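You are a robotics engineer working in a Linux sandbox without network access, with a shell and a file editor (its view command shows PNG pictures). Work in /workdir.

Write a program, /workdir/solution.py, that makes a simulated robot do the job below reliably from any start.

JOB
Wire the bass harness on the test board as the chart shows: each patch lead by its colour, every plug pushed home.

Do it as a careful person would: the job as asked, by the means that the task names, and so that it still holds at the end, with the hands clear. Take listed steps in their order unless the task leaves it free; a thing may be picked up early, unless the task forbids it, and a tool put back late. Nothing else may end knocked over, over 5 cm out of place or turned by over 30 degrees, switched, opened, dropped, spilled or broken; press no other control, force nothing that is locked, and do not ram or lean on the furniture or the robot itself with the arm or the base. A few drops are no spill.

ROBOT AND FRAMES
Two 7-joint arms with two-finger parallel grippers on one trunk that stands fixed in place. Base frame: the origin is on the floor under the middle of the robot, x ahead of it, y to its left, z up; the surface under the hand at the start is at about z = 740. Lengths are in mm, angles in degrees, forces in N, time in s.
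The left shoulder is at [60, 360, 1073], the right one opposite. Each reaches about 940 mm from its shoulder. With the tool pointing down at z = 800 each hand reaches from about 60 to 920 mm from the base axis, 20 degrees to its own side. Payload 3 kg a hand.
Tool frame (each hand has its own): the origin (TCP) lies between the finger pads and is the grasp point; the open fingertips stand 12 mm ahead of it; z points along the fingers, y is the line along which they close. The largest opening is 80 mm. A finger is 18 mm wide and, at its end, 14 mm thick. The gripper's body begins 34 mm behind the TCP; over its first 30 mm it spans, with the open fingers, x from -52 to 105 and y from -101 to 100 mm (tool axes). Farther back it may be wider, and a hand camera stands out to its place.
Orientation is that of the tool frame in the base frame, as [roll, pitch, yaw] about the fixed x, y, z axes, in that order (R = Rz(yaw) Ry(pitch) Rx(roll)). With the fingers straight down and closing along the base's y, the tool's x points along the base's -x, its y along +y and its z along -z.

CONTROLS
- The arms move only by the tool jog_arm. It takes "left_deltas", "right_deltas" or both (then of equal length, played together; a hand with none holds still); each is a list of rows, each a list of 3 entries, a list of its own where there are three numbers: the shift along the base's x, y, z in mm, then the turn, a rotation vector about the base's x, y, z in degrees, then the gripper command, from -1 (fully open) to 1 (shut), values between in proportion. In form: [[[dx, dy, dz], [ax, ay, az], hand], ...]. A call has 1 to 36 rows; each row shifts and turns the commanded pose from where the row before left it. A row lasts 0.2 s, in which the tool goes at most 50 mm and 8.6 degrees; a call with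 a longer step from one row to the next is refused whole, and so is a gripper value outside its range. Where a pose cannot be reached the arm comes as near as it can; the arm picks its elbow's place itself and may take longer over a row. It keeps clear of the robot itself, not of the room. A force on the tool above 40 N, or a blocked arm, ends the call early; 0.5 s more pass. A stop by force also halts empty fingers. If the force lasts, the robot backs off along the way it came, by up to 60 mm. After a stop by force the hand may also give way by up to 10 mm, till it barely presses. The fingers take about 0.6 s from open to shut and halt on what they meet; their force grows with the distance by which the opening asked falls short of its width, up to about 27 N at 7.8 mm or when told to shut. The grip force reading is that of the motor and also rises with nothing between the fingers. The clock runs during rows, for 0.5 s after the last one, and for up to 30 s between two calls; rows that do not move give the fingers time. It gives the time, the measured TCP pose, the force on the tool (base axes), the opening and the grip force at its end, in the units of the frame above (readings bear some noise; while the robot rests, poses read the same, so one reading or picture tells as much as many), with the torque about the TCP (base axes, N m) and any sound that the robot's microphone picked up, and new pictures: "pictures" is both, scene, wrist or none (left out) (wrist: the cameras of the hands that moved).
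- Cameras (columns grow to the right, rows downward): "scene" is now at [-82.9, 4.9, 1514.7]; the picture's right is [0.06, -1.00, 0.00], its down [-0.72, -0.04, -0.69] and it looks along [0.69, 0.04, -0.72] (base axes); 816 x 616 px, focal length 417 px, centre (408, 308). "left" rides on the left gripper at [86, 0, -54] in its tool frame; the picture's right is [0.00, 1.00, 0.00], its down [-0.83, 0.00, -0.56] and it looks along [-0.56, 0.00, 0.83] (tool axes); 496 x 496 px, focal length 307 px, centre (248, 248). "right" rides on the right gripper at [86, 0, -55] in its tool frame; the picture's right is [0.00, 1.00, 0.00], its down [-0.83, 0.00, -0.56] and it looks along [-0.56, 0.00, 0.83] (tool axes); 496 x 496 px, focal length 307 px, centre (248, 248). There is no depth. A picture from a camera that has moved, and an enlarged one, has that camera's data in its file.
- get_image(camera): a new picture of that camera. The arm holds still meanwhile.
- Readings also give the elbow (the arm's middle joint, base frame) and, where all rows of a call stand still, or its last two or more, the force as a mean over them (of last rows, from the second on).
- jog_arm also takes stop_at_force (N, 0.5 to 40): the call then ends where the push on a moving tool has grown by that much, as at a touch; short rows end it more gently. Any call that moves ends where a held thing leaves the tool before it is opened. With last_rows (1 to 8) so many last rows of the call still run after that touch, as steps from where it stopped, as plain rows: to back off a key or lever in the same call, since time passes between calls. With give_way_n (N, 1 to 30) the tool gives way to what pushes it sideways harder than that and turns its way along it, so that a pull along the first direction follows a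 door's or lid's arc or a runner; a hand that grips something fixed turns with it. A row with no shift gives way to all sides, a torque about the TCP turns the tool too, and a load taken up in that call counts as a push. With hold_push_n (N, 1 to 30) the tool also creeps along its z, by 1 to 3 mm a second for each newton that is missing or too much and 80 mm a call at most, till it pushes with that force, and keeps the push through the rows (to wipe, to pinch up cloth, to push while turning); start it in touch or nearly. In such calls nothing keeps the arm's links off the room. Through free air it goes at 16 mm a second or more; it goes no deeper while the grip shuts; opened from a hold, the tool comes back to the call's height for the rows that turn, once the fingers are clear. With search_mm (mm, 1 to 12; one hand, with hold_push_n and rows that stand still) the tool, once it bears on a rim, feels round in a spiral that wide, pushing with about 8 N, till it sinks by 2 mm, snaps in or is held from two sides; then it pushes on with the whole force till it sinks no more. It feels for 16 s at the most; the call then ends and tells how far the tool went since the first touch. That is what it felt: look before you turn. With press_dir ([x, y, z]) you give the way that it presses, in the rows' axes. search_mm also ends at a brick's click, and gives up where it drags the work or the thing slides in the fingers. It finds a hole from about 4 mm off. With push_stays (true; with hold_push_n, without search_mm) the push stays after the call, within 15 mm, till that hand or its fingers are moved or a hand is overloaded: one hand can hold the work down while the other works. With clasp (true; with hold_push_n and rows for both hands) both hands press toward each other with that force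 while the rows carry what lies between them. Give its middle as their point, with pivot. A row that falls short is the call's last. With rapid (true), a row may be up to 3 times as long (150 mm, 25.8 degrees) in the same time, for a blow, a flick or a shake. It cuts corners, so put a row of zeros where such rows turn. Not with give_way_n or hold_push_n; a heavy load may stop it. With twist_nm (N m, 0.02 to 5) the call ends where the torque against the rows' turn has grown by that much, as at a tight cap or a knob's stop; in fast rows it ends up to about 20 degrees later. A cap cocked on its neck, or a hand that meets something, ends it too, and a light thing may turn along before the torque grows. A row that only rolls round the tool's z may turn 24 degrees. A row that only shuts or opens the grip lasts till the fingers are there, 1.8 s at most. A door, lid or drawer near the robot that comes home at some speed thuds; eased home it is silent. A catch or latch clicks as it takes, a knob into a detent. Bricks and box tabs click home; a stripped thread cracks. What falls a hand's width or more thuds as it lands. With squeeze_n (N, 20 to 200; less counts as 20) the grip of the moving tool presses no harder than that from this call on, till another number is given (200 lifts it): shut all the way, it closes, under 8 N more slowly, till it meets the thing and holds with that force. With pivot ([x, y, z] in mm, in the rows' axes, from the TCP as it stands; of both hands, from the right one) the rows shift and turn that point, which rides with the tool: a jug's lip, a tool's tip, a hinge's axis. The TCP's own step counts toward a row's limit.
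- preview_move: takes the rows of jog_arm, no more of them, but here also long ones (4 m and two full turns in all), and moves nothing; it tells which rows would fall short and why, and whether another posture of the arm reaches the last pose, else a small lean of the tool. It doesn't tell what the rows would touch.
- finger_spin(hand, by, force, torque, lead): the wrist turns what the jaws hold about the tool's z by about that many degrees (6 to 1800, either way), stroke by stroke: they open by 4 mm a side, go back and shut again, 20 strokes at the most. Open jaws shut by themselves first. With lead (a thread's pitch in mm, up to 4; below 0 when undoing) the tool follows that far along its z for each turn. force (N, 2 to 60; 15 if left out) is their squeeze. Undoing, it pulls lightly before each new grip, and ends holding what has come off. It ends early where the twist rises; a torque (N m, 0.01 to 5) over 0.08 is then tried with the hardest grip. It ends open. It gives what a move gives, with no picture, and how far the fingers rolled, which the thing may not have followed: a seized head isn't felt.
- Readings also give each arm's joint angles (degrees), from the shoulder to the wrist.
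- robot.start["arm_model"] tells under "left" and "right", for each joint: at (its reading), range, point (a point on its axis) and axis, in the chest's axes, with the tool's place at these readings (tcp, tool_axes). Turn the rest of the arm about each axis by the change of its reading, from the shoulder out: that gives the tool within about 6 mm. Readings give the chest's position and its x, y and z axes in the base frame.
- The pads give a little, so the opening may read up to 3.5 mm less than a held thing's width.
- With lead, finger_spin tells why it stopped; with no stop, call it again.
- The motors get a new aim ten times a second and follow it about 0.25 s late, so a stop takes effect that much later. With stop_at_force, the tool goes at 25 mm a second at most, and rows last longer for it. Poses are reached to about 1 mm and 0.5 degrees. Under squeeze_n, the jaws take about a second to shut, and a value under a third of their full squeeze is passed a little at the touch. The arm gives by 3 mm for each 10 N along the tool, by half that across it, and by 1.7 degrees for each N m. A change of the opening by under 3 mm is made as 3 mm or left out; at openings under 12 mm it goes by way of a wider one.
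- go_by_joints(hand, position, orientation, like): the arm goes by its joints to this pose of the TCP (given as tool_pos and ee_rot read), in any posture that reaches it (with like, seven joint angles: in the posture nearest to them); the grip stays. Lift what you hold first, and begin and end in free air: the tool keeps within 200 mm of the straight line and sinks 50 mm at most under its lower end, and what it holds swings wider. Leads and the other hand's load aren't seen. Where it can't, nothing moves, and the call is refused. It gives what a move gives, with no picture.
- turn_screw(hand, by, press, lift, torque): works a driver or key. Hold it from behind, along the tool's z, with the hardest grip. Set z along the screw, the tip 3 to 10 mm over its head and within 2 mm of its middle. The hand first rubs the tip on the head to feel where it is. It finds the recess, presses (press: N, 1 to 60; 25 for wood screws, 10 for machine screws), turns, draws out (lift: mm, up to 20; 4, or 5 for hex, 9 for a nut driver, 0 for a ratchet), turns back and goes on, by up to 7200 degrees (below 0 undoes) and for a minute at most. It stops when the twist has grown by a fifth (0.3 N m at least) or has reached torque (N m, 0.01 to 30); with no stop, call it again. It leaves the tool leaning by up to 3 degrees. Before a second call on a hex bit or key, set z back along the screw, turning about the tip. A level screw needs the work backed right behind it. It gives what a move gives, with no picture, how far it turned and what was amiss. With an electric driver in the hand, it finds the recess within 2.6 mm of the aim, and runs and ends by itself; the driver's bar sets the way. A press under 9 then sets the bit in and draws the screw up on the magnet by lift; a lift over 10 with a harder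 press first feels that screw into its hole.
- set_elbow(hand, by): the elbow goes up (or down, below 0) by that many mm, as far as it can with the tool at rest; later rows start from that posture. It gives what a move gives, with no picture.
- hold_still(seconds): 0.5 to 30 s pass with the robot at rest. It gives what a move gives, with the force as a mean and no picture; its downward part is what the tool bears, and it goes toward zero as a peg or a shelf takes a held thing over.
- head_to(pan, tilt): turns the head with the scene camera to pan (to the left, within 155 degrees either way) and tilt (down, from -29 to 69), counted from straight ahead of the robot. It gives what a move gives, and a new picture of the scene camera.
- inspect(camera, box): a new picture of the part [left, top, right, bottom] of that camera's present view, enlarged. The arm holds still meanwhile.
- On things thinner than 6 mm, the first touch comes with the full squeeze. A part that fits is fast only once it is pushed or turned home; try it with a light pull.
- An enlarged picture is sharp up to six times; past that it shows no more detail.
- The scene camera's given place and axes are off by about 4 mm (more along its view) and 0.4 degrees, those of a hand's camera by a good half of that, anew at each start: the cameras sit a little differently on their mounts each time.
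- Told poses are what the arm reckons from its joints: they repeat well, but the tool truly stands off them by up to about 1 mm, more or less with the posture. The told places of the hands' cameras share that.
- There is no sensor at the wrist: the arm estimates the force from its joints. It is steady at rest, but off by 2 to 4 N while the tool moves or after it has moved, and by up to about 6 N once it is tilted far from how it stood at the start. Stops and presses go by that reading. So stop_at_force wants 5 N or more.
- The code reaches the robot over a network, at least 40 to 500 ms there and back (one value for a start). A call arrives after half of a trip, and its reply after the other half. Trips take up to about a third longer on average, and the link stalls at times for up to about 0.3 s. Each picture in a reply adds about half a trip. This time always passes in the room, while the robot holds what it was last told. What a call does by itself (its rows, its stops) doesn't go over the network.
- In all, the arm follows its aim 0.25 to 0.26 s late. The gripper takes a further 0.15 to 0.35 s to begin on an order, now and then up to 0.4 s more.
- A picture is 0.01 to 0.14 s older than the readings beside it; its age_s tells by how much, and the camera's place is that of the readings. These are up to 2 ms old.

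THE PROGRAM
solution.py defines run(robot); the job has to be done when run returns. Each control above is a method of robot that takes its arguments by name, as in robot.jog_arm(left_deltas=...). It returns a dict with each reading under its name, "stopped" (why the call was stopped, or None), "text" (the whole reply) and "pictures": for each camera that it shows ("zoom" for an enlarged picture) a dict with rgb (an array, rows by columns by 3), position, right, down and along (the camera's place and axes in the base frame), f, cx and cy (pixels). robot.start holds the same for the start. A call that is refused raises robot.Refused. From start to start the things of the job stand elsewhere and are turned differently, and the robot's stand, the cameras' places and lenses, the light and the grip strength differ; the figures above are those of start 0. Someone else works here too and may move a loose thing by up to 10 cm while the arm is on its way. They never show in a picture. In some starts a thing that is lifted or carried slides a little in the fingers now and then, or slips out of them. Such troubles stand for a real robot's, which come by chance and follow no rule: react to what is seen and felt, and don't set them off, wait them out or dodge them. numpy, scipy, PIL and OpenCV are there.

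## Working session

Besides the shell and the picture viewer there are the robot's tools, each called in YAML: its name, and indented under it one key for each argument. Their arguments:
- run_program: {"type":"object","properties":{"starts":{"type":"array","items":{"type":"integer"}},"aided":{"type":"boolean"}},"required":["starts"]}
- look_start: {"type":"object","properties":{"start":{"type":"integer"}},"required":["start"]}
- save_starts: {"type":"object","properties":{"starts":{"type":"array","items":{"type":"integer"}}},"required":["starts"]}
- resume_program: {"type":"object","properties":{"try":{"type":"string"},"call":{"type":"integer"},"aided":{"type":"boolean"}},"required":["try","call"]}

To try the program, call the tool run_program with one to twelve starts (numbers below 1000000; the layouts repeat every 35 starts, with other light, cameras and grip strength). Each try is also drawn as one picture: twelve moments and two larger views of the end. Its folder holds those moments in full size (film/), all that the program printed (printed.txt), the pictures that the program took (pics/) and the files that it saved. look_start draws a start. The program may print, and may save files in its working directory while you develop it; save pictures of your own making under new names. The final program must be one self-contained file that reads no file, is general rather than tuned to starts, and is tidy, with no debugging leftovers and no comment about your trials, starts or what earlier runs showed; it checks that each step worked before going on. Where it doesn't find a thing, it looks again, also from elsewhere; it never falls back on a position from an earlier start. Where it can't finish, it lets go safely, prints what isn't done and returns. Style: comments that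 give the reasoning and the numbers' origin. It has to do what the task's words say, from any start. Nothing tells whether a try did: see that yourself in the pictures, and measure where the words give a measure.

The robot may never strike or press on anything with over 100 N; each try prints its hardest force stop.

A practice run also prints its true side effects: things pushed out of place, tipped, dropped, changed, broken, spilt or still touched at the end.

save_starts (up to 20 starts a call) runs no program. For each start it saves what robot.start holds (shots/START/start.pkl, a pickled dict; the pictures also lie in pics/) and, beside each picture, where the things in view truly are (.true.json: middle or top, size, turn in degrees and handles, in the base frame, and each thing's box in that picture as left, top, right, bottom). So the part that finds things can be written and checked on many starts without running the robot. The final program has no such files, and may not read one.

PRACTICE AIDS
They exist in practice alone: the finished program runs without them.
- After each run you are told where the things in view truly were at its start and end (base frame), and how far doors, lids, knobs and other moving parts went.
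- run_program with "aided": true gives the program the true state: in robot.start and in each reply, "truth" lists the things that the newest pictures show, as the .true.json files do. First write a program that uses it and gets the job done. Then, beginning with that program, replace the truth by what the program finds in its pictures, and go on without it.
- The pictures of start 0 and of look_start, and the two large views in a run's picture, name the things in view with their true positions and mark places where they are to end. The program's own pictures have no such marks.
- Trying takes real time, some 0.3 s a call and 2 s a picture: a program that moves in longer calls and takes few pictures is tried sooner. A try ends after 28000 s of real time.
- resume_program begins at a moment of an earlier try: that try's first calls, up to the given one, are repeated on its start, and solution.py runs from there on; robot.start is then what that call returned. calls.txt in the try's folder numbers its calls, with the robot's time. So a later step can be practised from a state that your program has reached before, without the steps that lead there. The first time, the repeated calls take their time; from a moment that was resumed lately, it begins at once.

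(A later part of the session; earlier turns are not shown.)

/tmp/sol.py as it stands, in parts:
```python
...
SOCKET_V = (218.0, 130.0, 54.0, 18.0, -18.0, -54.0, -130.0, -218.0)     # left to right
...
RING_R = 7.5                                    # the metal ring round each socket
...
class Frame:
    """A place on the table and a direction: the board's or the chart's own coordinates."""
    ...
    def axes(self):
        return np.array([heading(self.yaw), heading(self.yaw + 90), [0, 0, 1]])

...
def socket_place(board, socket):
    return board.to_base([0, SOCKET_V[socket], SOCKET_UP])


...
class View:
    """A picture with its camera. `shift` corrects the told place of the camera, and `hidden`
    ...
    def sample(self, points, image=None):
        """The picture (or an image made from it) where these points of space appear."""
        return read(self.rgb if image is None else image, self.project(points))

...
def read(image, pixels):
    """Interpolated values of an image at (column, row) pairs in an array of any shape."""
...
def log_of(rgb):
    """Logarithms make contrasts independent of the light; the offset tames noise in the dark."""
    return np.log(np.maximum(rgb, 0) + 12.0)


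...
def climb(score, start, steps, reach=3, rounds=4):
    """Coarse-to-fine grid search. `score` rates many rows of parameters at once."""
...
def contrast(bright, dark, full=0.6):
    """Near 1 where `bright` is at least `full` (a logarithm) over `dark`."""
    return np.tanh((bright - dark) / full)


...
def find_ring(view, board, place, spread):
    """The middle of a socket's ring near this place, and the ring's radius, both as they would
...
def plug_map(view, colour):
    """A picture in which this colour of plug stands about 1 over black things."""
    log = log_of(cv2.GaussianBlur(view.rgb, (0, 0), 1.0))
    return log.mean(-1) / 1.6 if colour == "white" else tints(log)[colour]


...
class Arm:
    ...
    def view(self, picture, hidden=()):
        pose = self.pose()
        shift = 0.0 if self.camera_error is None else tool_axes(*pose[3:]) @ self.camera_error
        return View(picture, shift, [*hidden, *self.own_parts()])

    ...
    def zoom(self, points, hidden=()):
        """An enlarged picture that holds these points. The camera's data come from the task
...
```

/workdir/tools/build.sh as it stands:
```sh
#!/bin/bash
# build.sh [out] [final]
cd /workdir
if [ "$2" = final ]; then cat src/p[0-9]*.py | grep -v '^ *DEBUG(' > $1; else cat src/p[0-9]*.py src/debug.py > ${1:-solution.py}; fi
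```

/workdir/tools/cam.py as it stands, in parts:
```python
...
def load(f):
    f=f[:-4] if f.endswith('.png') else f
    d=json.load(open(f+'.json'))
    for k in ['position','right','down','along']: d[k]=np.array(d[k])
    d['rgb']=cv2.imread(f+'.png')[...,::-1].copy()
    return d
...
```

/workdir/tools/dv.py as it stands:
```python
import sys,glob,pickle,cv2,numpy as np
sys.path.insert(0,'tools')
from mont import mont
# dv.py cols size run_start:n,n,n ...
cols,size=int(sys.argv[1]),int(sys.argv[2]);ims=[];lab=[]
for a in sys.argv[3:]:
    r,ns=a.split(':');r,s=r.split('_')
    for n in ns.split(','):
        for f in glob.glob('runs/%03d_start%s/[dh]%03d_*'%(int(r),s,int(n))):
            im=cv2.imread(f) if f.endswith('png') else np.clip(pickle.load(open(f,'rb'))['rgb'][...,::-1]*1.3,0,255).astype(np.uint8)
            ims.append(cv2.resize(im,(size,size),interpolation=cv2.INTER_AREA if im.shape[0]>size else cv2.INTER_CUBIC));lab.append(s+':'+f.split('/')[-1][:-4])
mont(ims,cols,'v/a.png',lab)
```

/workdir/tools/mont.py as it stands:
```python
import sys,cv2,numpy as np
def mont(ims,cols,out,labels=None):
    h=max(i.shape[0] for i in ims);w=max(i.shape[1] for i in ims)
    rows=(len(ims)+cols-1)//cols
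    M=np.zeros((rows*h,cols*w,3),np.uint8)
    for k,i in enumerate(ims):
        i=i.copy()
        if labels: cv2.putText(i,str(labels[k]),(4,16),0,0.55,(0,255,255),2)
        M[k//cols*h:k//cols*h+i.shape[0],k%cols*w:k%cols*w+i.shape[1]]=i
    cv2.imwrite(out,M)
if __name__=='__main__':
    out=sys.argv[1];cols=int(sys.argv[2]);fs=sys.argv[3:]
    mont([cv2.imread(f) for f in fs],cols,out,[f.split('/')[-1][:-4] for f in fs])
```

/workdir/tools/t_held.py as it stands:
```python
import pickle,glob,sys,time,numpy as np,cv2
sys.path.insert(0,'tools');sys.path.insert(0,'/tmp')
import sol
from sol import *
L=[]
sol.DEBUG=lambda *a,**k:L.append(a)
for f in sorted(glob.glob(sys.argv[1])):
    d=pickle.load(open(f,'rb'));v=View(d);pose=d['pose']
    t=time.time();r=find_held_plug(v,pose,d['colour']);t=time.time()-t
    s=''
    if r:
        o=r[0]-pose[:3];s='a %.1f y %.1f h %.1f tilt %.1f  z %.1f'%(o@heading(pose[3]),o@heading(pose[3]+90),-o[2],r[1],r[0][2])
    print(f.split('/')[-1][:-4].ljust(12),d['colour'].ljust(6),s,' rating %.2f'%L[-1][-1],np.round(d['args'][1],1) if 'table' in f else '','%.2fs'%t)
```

View /workdir/v/a.png

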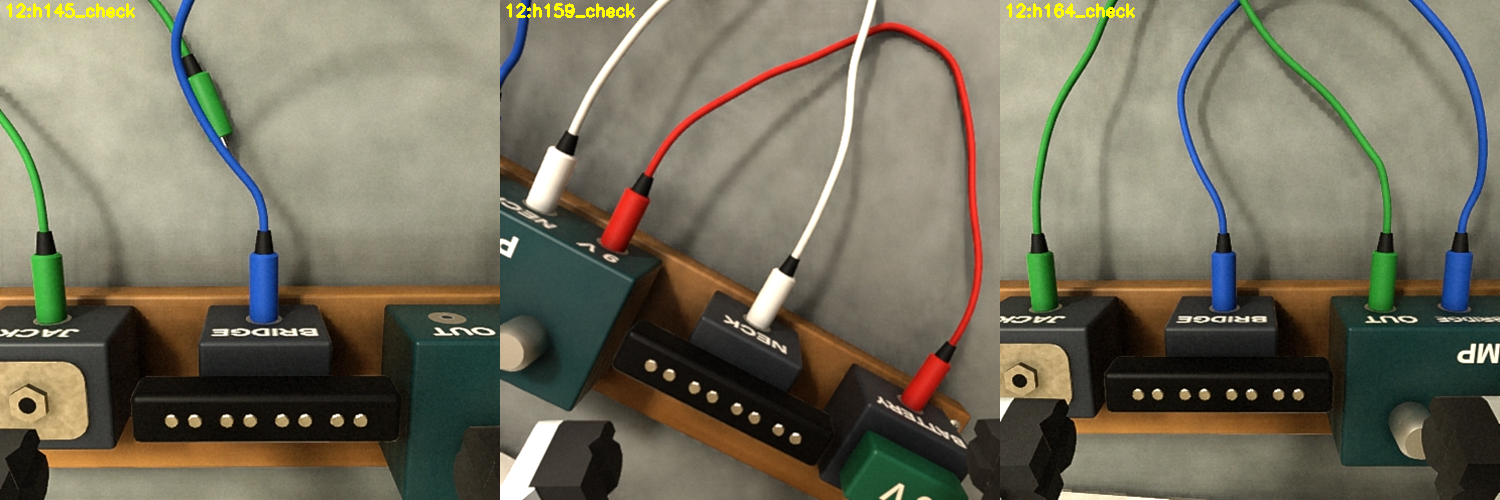

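```bash
cd /workdir; grep ' gap ' runs/018_start12/log.txt | tail -8; grep ' gap ' runs/018_start19/log.txt | tail -8; python3 - <<'E'
import pickle,glob
for s in (0,2,12,19):
    d=pickle.load(open(sorted(glob.glob(f'runs/018_start{s}/h*check.pkl'))[-1],'rb'));print(s,d['board'])
E
python3 tools/t_held.py 'runs/018_start*/h*held.pkl' | awk '{print $1,$2,$4,$8,$10,$14}' | paste - - - | cut -c1-150;  grep -n inspect runs/018_start12/calls.txt | head -8; ls runs/018_start12/pics | head -20
```

```text
160    gap red 0.8 10.800000190734863
161    gap white -1.2 12.199999809265137
162    gap red -2.5 10.100000381469727
163    gap white -3.2 10.699999809265137
165    gap blue -1.8 10.899999618530273
166    gap green -2.5 12.300000190734863
167    gap blue -3.2 10.0
168    gap green -4.0 10.899999618530273
86    gap red -0.2 10.800000190734863
87    gap white 0.2 11.199999809265137
88    gap red -1.2 10.899999618530273
89    gap white -1.5 10.699999809265137
91    gap blue -0.2 8.800000190734863
92    gap green -0.5 10.0
93    gap blue -0.2 9.699999809265137
94    gap green -0.2 9.5
0 (np.float64(691.226910073404), np.float64(35.522494793803986), np.float64(-0.04408954069294703))
2 (np.float64(691.9545905069235), np.float64(-114.70545964815703), np.float64(0.025167770019961955))
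12 (np.float64(689.8422128662645), np.float64(-113.64312859067653), np.float64(-0.4521989250619373))
19 (np.float64(741.7170189858158), np.float64(-65.00436811414217), np.float64(-0.1459106302512926))
h012_held red 3.1 8.5 -0.2 0.76	h019_held red 3.5 8.3 0.1 0.81	h022_held red 3.5 8.4 -0.2 0.81
h025_held red 3.3 8.5 -0.2 0.81	h028_held red 3.4 8.6 1.9 0.81	h036_held white 3.0 8.3 -0.1 0.78
h055_held white 1.7 7.3 3.6 0.76	h062_held blue -0.1 8.3 1.1 0.70	h069_held blue 0.7 7.8 1.5 0.73
h124_held green 5.0 8.1 -0.3 0.72	h131_held green 3.4 8.2 2.1 0.71	h006_held red 3.9 7.6 0.2 0.72
h013_held red 4.6 8.0 0.1 0.79	h016_held red 4.6 8.1 -0.4 0.79	h024_held white 4.3 8.4 1.1 0.85
h031_held white 4.4 8.0 0.3 0.83	h034_held white 4.5 8.8 0.2 0.84	h037_held white 3.9 8.5 -0.4 0.84
h040_held white 4.4 8.3 0.2 0.84	h049_held blue 3.1 6.3 7.9 0.77	h053_held blue 2.5 7.6 4.7 0.71
h060_held blue 3.8 6.4 7.1 0.72	h063_held blue 2.9 7.2 0.1 0.69	h071_held green 1.9 9.0 0.5 0.77
h075_held green 1.4 8.9 -0.6 0.76	h079_held green 1.5 8.8 0.0 0.78	h083_held green 1.4 8.9 -0.2 0.78
h087_held green 1.6 9.0 -0.9 0.79	h091_held green 2.0 9.2 -0.3 0.77	h102_held green 3.5 8.0 0.2 0.76
h106_held green 3.6 8.1 0.0 0.76	h110_held green 3.8 7.8 -0.2 0.77	h114_held green 3.4 8.0 -0.1 0.76
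h118_held green 3.0 7.8 -1.3 0.77	h153_held green 2.4 7.3 0.2 0.73	h156_held green 2.1 6.9 0.3 0.73
h006_held red 5.2 7.9 0.4 0.81	h013_held red 3.4 8.5 -0.2 0.77	h021_held white 8.6 8.0 3.2 0.67
h030_held white 4.5 8.5 1.0 0.85	h034_held white 4.4 8.1 0.0 0.86	h041_held white 4.1 7.9 0.1 0.84
h060_held blue 3.3 7.9 0.0 0.75	h067_held blue 1.4 7.6 -1.8 0.75	h075_held green 3.0 8.4 0.2 0.74
h082_held green 2.9 7.8 0.1 0.73	h006_held red 0.8 8.9 0.7 0.77	h013_held red 5.9 14.3 0.7 0.67
h021_held white 4.5 8.6 0.7 0.86	h028_held white 5.1 8.6 0.7 0.84	h120_held blue 17.7 11.5 3.2 0.56
h124_held blue 17.2 12.0 0.9 0.56	h128_held blue 11.0 10.1 -1.6 0.55	h132_held blue 17.4 12.7 -1.0 0.55
h136_held blue 17.5 12.3 0.4 0.55	h140_held blue 11.6 10.1 -1.1 0.56	h151_held blue 0.1 9.1 3.6 0.74
h158_held blue 5.0 6.8 -4.0 0.76	h166_held green 3.3 8.2 0.1 0.75	h173_held green 2.9 8.2 -0.1 0.76
4:4 5.9 s inspect
5:5 7.6 s inspect
7:7 12.8 s inspect
9:9 15.8 s inspect
12:12 24.1 s inspect
14:14 27.1 s inspect
17:17 31.1 s inspect
18:18 31.9 s inspect
000_left.json
000_left.png
000_right.json
000_right.png
000_scene.json
000_scene.png
004_scene.json
004_scene.png
005_zoom.json
005_zoom.png
006_zoom.json
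006_zoom.png
009_zoom.json
009_zoom.png
011_zoom.json
011_zoom.png
015_zoom.json
015_zoom.png
018_zoom.json
018_zoom.png
```

```bash
cd /workdir; cat > /tmp/r.py <<'E'
import sys,json,numpy as np,cv2,pickle
sys.path.insert(0,'tools');sys.path.insert(0,'/tmp')
from sol import *
from mont import mont
from PIL import Image
ims=[]
for s,n,by,k in ((12,'011',-114.5,0),(12,'018',-114.5,7),(12,'009',0,-1),(12,'015',0,-1)):
    j=json.load(open(f'runs/018_start{s}/pics/{n}_zoom.json'));rgb=np.array(Image.open(f'runs/018_start{s}/pics/{n}_zoom.png').convert('RGB'))
    if k==0: print({a:b for a,b in j.items()})
    im=cv2.resize(rgb[...,::-1],None,fx=1.5,fy=1.5)
    ims.append(im)
mont(ims,4,'v/a.png',list('abcd'))
E
python3 /tmp/r.py
```

```text
{'position': [531.7, 104.2, 825.0], 'right': [0.0001, 1.0, 0.0012], 'down': [0.653, -0.001, 0.7574], 'along': [0.7574, 0.0008, -0.653], 'f': 1056.9, 'cx': 248.0, 'cy': -268.7, 'age_s': 0.12}
```

View /workdir/v/a.png

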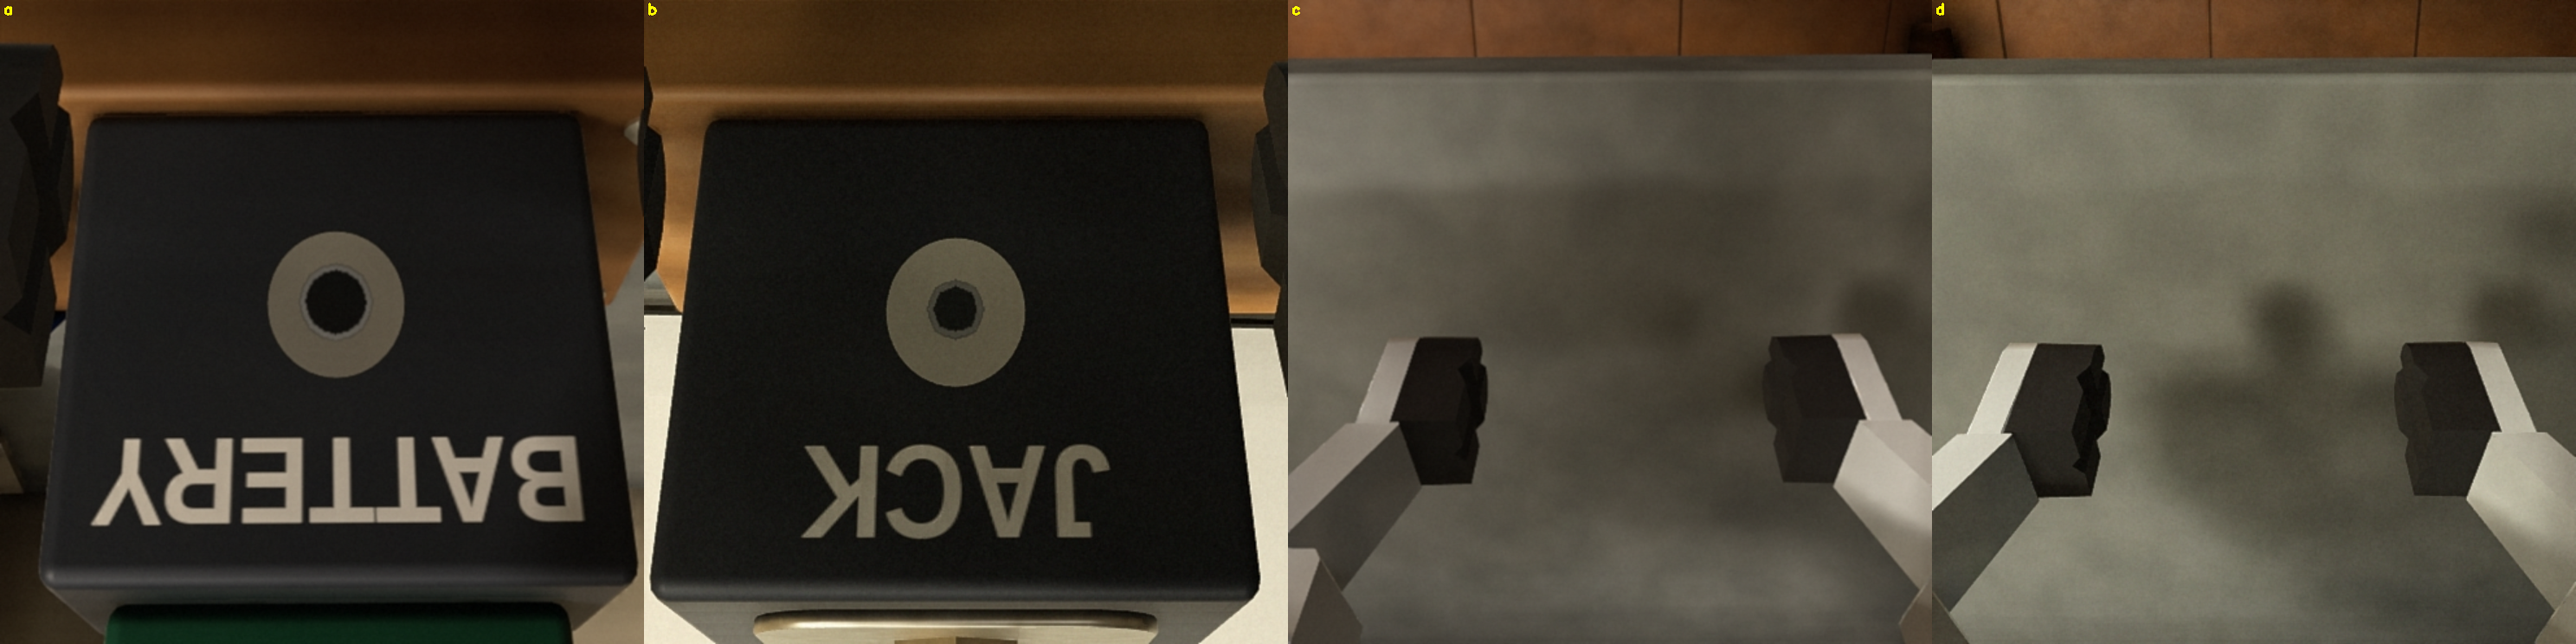

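```bash
cd /workdir; cat > /tmp/r.py <<'E'
import sys,json,glob,numpy as np,cv2,pickle
sys.path.insert(0,'tools');sys.path.insert(0,'/tmp')
from sol import *
from PIL import Image
def load(f):
    j=json.load(open(f));j['rgb']=np.array(Image.open(f[:-4]+'png').convert('RGB'));return j
def lin(view,board,ring,gam):
    plane = board.axes()[1:]
    turn = np.radians(np.arange(0, 360, 5))
    circle = np.stack([np.cos(turn), np.sin(turn)], -1) @ plane
    grey=(cv2.GaussianBlur(view.rgb.mean(-1), (0, 0), 1.0)/255)**gam
    def score(t,scale):
        m,r=ring[0]+(t[:,:2]@plane)[:,None],t[:,2,None,None]
        return (view.sample(m+(r-.15)*circle,grey)-view.sample(m+(r+.15)*circle,grey)).mean(1)
    b,_=climb(score,[0,0,ring[1]],[.1,.1,.1])
    return ring[0]+b[:2]@plane,b[2]
for s,bx,by in ((0,692.5,35),(2,692.5,-115),(12,692.5,-114.7),(19,742.5,-65)):
    B=Frame(bx,by,0)
    for f in sorted(glob.glob(f'runs/018_start{s}/pics/*zoom.json')):
        j=json.load(open(f))
        if abs(j['position'][2]-825)>3 or abs(j['along'][2]+.653)>.02: continue
        v=View(load(f));k=np.argmin(abs(by+np.array(SOCKET_V)-v.place[1]))
        r=find_ring(v,B,socket_place(B,k),8)
        if not r: print('none');continue
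        o=[]
        for rr in (r,lin(v,B,r,1),lin(v,B,r,2.2)):
            o.append(np.round(v.place+(rr[0]-v.place)*RING_R/rr[1]-socket_place(B,k),1))
        print(s,k,int(v.f),*o)
E
python3 /tmp/r.py
```

```text
0 0 1056 [-0.8  4.5 -3.9] [-0.2  4.5 -4.1] [ 1.1  4.6 -4.5]
0 7 1056 [-3.2 -1.4  4.1] [-2.6 -1.4  3.9] [-1.4 -1.4  3.5]
0 2 1833 [-0.2  4.8 -4.2] [ 0.2  4.8 -4.3] [ 0.9  4.8 -4.5]
0 1 1856 [ 0.5  4.9 -4.2] [ 0.5  4.8 -4.2] [ 1.2  4.8 -4.4]
0 3 1833 [-0.5  4.8 -4. ] [ 0.2  4.8 -4.2] [ 0.8  4.8 -4.3]
0 4 1833 [-2.5 -1.4  4. ] [-2.2 -1.4  3.9] [-1.4 -1.4  3.7]
0 6 1833 [-2.2 -1.5  3.9] [-2.2 -1.4  3.8] [-1.6 -1.5  3.7]
0 5 1833 [-2.4 -1.6  4. ] [-2.1 -1.6  4. ] [-1.5 -1.6  3.8]
2 0 1056 [-2.8 -2.6  1. ] [-2.  -2.6  0.8] [-0.7 -2.6  0.4]
2 7 1056 [-3.6  1.3  1.2] [-2.8  1.4  1. ] [-1.8  1.4  0.7]
2 2 1833 [-2.   1.6  0.7] [-3.5  1.6  1.1] [-3.1  1.6  1. ]
2 1 1833 [-4.   1.4  1.3] [-3.7  1.4  1.1] [-3.2  1.4  1. ]
2 3 1833 [-3.6  1.3  1. ] [-3.5  1.4  1. ] [-3.1  1.4  0.9]
2 4 1833 [-5.2  1.5  1.5] [-3.5  1.5  1. ] [-3.1  1.6  0.9]
2 6 1833 [-3.9  1.4  1.1] [-3.2  1.4  0.8] [-2.8  1.4  0.7]
2 5 1833 [-3.1  1.6  0.8] [-3.5  1.6  0.9] [-3.   1.6  0.8]
2 5 1001 [-2.2  1.3  0.8] [-3.2  1.3  1.1] [-1.9  1.3  0.7]
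12 0 1056 [-0.9  2.5  1. ] [0.  2.5 0.8] [1.3 2.5 0.4]
12 7 1064 [-3.2  0.8  2.3] [-2.2  0.8  2. ] [-1.   0.8  1.7]
12 2 1833 [-2.   0.2  1.9] [-2.   0.3  1.9] [-1.7  0.2  1.8]
12 1 1833 [-4.   0.4  2.1] [-2.4  0.4  1.7] [-1.8  0.4  1.5]
12 3 1856 [-2.1  0.5  1.8] [-1.9  0.5  1.8] [-1.3  0.5  1.6]
12 6 1833 [-2.   0.5  1.8] [-2.   0.5  1.8] [-1.4  0.5  1.6]
12 4 1833 [-2.4  0.3  1.8] [-2.1  0.3  1.7] [-1.6  0.3  1.6]
12 7 1001 [-2.6  0.6  1.9] [-1.7  0.6  1.7] [-0.3  0.6  1.4]
12 7 1001 [-2.6  0.5  2.1] [-1.8  0.4  1.9] [-0.4  0.4  1.5]
12 7 1001 [-2.4  0.4  2.1] [-1.9  0.4  2. ] [-0.4  0.4  1.6]
12 7 1001 [-2.1  0.6  2. ] [-1.8  0.6  1.9] [-0.5  0.5  1.6]
12 7 1001 [-2.5  0.5  1.9] [-1.8  0.5  1.8] [-0.7  0.5  1.5]
12 5 1833 [-2.   0.4  1.6] [-2.   0.4  1.6] [-1.4  0.4  1.5]
19 0 1056 [-6.3  1.3  4.5] [-2.3  1.   3.5] [-1.   0.9  3.2]
19 7 1064 [-4.9  1.3  0.1] [-4.   1.2 -0.1] [-2.5  1.1 -0.6]
19 2 1833 [-3.9  1.6 -0.1] [-3.6  1.6 -0.2] [-2.9  1.6 -0.4]
19 1 1833 [-1.6  0.8  3.3] [-1.8  0.9  3.4] [-1.3  0.9  3.3]
19 3 1833 [-4.   1.5  0.1] [-3.6  1.5 -0.1] [-3.   1.5 -0.3]
19 4 1833 [-3.9  1.2 -0. ] [-3.6  1.1 -0.1] [-2.8  1.2 -0.3]
19 6 1833 [-5.9  1.3  0.7] [-3.5  1.3 -0. ] [-2.9  1.3 -0.2]
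19 5 1833 [-4.   1.4 -0. ] [-3.6  1.4 -0.1] [-2.9  1.4 -0.3]
```

```bash
cd /workdir; cat > tools/ed.py <<'E'
def sub(p,a,b):
    p='/workdir/src/'+p;s=open(p).read(); assert s.count(a)>=1,(p,a); open(p,'w').write(s.replace(a,b))
def between(p,a,b,new):
    p='/workdir/src/'+p;s=open(p).read(); i=s.index(a); j=s.index(b,i) if b else len(s); open(p,'w').write(s[:i]+new+s[j:])
E
python3 - <<'E'
import sys;sys.path.insert(0,'tools')
from ed import *
between('p4_close.py','def find_ring(','def plug_map(','''def find_ring(view, board, place, spread):
    """The middle of a socket's ring near this place, and the ring's radius, both as they would
    be in the plane of the board's face; or None."""
    plane = board.axes()[1:]
    turn = np.radians(np.arange(0, 360, 10))
    circle = np.stack([np.cos(turn), np.sin(turn)], -1) @ plane
    grey = cv2.GaussianBlur(view.rgb.mean(-1), (0, 0), 1.0)
    log = log_of(grey)

    def around(tries, image, share, more):
        return view.sample(place + (tries[:, :2] @ plane)[:, None] + (share * tries[:, 2, None, None] + more) * circle, image)

    def likeness(tries, scale):
        rim = contrast(around(tries, log, 1, -1.2 * scale), around(tries, log, 1, 1.2 * scale), 1.0)
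        return (0.8 * rim + 0.2 * contrast(around(tries, log, 0.75, 0), around(tries, log, 0, 0.8))).mean(1)

    def sharpness(tries, scale):                # on plain values, as logarithms shift a blurred edge
        gap = max(0.4 * scale, 0.15)
        return (around(tries, grey, 1, -gap) - around(tries, grey, 1, gap)).mean(1)

    rough, rating = climb(likeness, [0, 0, RING_R], [spread / 8, spread / 8, 0.1], reach=8, rounds=2)
    best, _ = climb(sharpness, rough, [0.15, 0.15, 0.15], reach=4)
    return (place + best[:2] @ plane, best[2]) if rating > 0.5 else None


''')
E
tools/build.sh /tmp/sol.py; python3 /tmp/r.py | awk '{print}' | cut -c1-45 | paste - - - ; grep -e '^12 ' -e '^13 ' -e '^14 ' -e '^15 ' runs/018_start2/log.txt; python3 tools/dv.py 3 500 18_2:6,13,21
```

```text
0 0 1056 [-0.1  4.5 -4.1] [-0.1  4.5 -4.1] [ 	0 7 1056 [-2.6 -1.4  3.9] [-2.6 -1.4  3.9] [-	0 2 1833 [ 0.1  4.8 -4.3] [ 0.1  4.8 -4.3] [ 
0 1 1856 [ 0.4  4.8 -4.1] [ 0.5  4.8 -4.2] [ 	0 3 1833 [ 0.1  4.8 -4.1] [ 0.2  4.8 -4.2] [ 	0 4 1833 [-2.2 -1.4  4. ] [-2.1 -1.4  3.9] [-
0 6 1833 [-2.1 -1.5  3.8] [-2.1 -1.4  3.8] [-	0 5 1833 [-2.1 -1.6  3.9] [-2.1 -1.6  4. ] [-	2 0 1056 [-1.9 -2.6  0.8] [-2.1 -2.6  0.8] [-
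2 7 1056 [-2.8  1.4  1. ] [-2.9  1.4  1.1] [-	2 2 1833 [-3.5  1.6  1.1] [-3.5  1.6  1.1] [-	2 1 1833 [-3.7  1.4  1.1] [-3.7  1.4  1.1] [-
2 3 1833 [-3.6  1.4  1. ] [-3.6  1.4  1. ] [-	2 4 1833 [-3.6  1.5  1. ] [-3.6  1.5  1. ] [-	2 6 1833 [-3.2  1.4  0.8] [-3.2  1.4  0.8] [-
2 5 1833 [-3.5  1.6  0.9] [-3.5  1.6  0.9] [-	2 5 1001 [-3.2  1.3  1. ] [-3.2  1.3  1.1] [-	12 0 1056 [-0.1  2.5  0.8] [0.1 2.5 0.8] [1.4
12 7 1064 [-2.2  0.8  2. ] [-2.1  0.8  2. ] [	12 2 1833 [-2.1  0.3  1.9] [-2.1  0.3  1.9] [	12 1 1833 [-2.3  0.4  1.7] [-2.3  0.4  1.7] [
12 3 1856 [-1.9  0.5  1.8] [-1.9  0.5  1.8] [	12 6 1833 [-2.   0.5  1.8] [-2.   0.5  1.8] [	12 4 1833 [-2.   0.3  1.7] [-2.   0.3  1.7] [
12 7 1001 [-1.5  0.6  1.7] [-1.8  0.6  1.7] [	12 7 1001 [-1.9  0.4  2. ] [-1.8  0.4  1.9] [	12 7 1001 [-2.   0.4  2. ] [-1.8  0.4  1.9] [
12 7 1001 [-2.   0.6  2. ] [-1.8  0.6  1.9] [	12 7 1001 [-1.9  0.5  1.8] [-1.7  0.5  1.7] [	12 5 1833 [-2.   0.4  1.6] [-2.   0.4  1.6] [
19 0 1056 [-2.1  1.   3.5] [-2.3  1.   3.5] [	19 7 1064 [-4.   1.2 -0.1] [-4.1  1.2 -0.1] [	19 2 1833 [-3.5  1.6 -0.2] [-3.6  1.6 -0.2] [
19 1 1833 [-1.8  0.9  3.4] [-1.8  0.9  3.4] [	19 3 1833 [-3.7  1.5 -0.1] [-3.6  1.5 -0.1] [	19 4 1833 [-3.6  1.1 -0.1] [-3.6  1.1 -0.1] [
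19 6 1833 [-3.4  1.3 -0.1] [-3.5  1.3 -0. ] [	19 5 1833 [-3.7  1.4 -0.1] [-3.7  1.4 -0.1] [	
12    fit [0.7, -4.2, 4.9, -0.1] 0.7
13 t137 held [6.0, -0.0, -14.4] 0.7 9.6
14 t142 enter 2 None [4.1, 0.5, -0.0, -0.0, 0.1, -0.0] [-5.7, -0.1, 0.7]
15 t144 push None True [1.4, 0.6, -0.0, -0.1, -0.1, -0.1] [-10.3, -0.8, 0.4]
```

View /workdir/v/a.png

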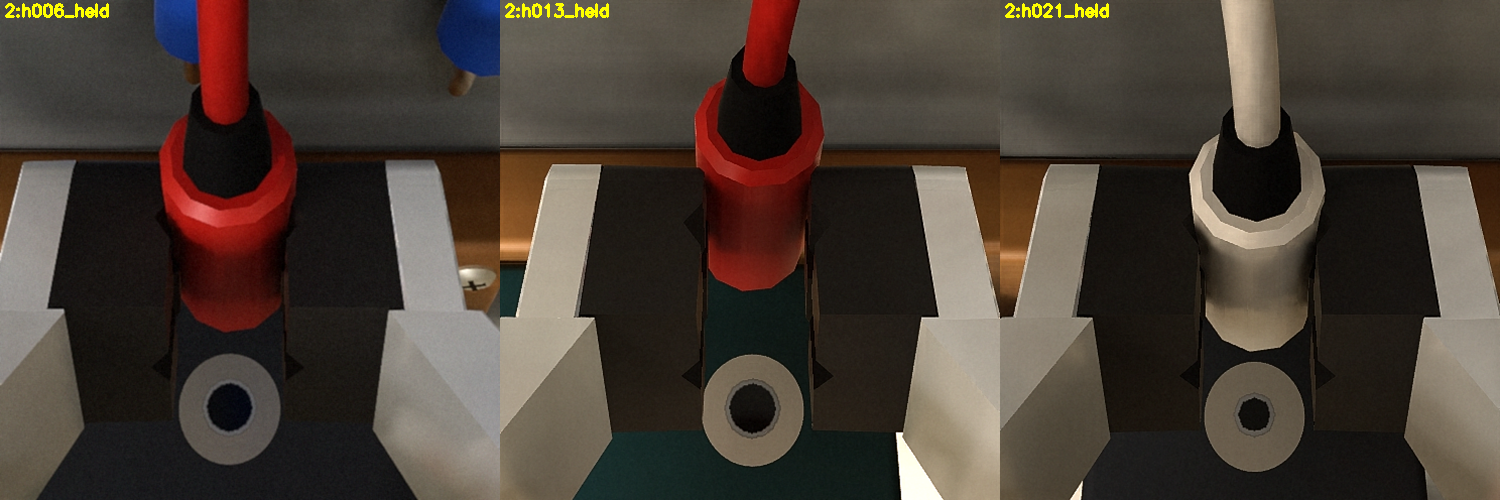

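```bash
cd /workdir; tools/build.sh; python3 -c "import solution"
```

```text
(no output)
```

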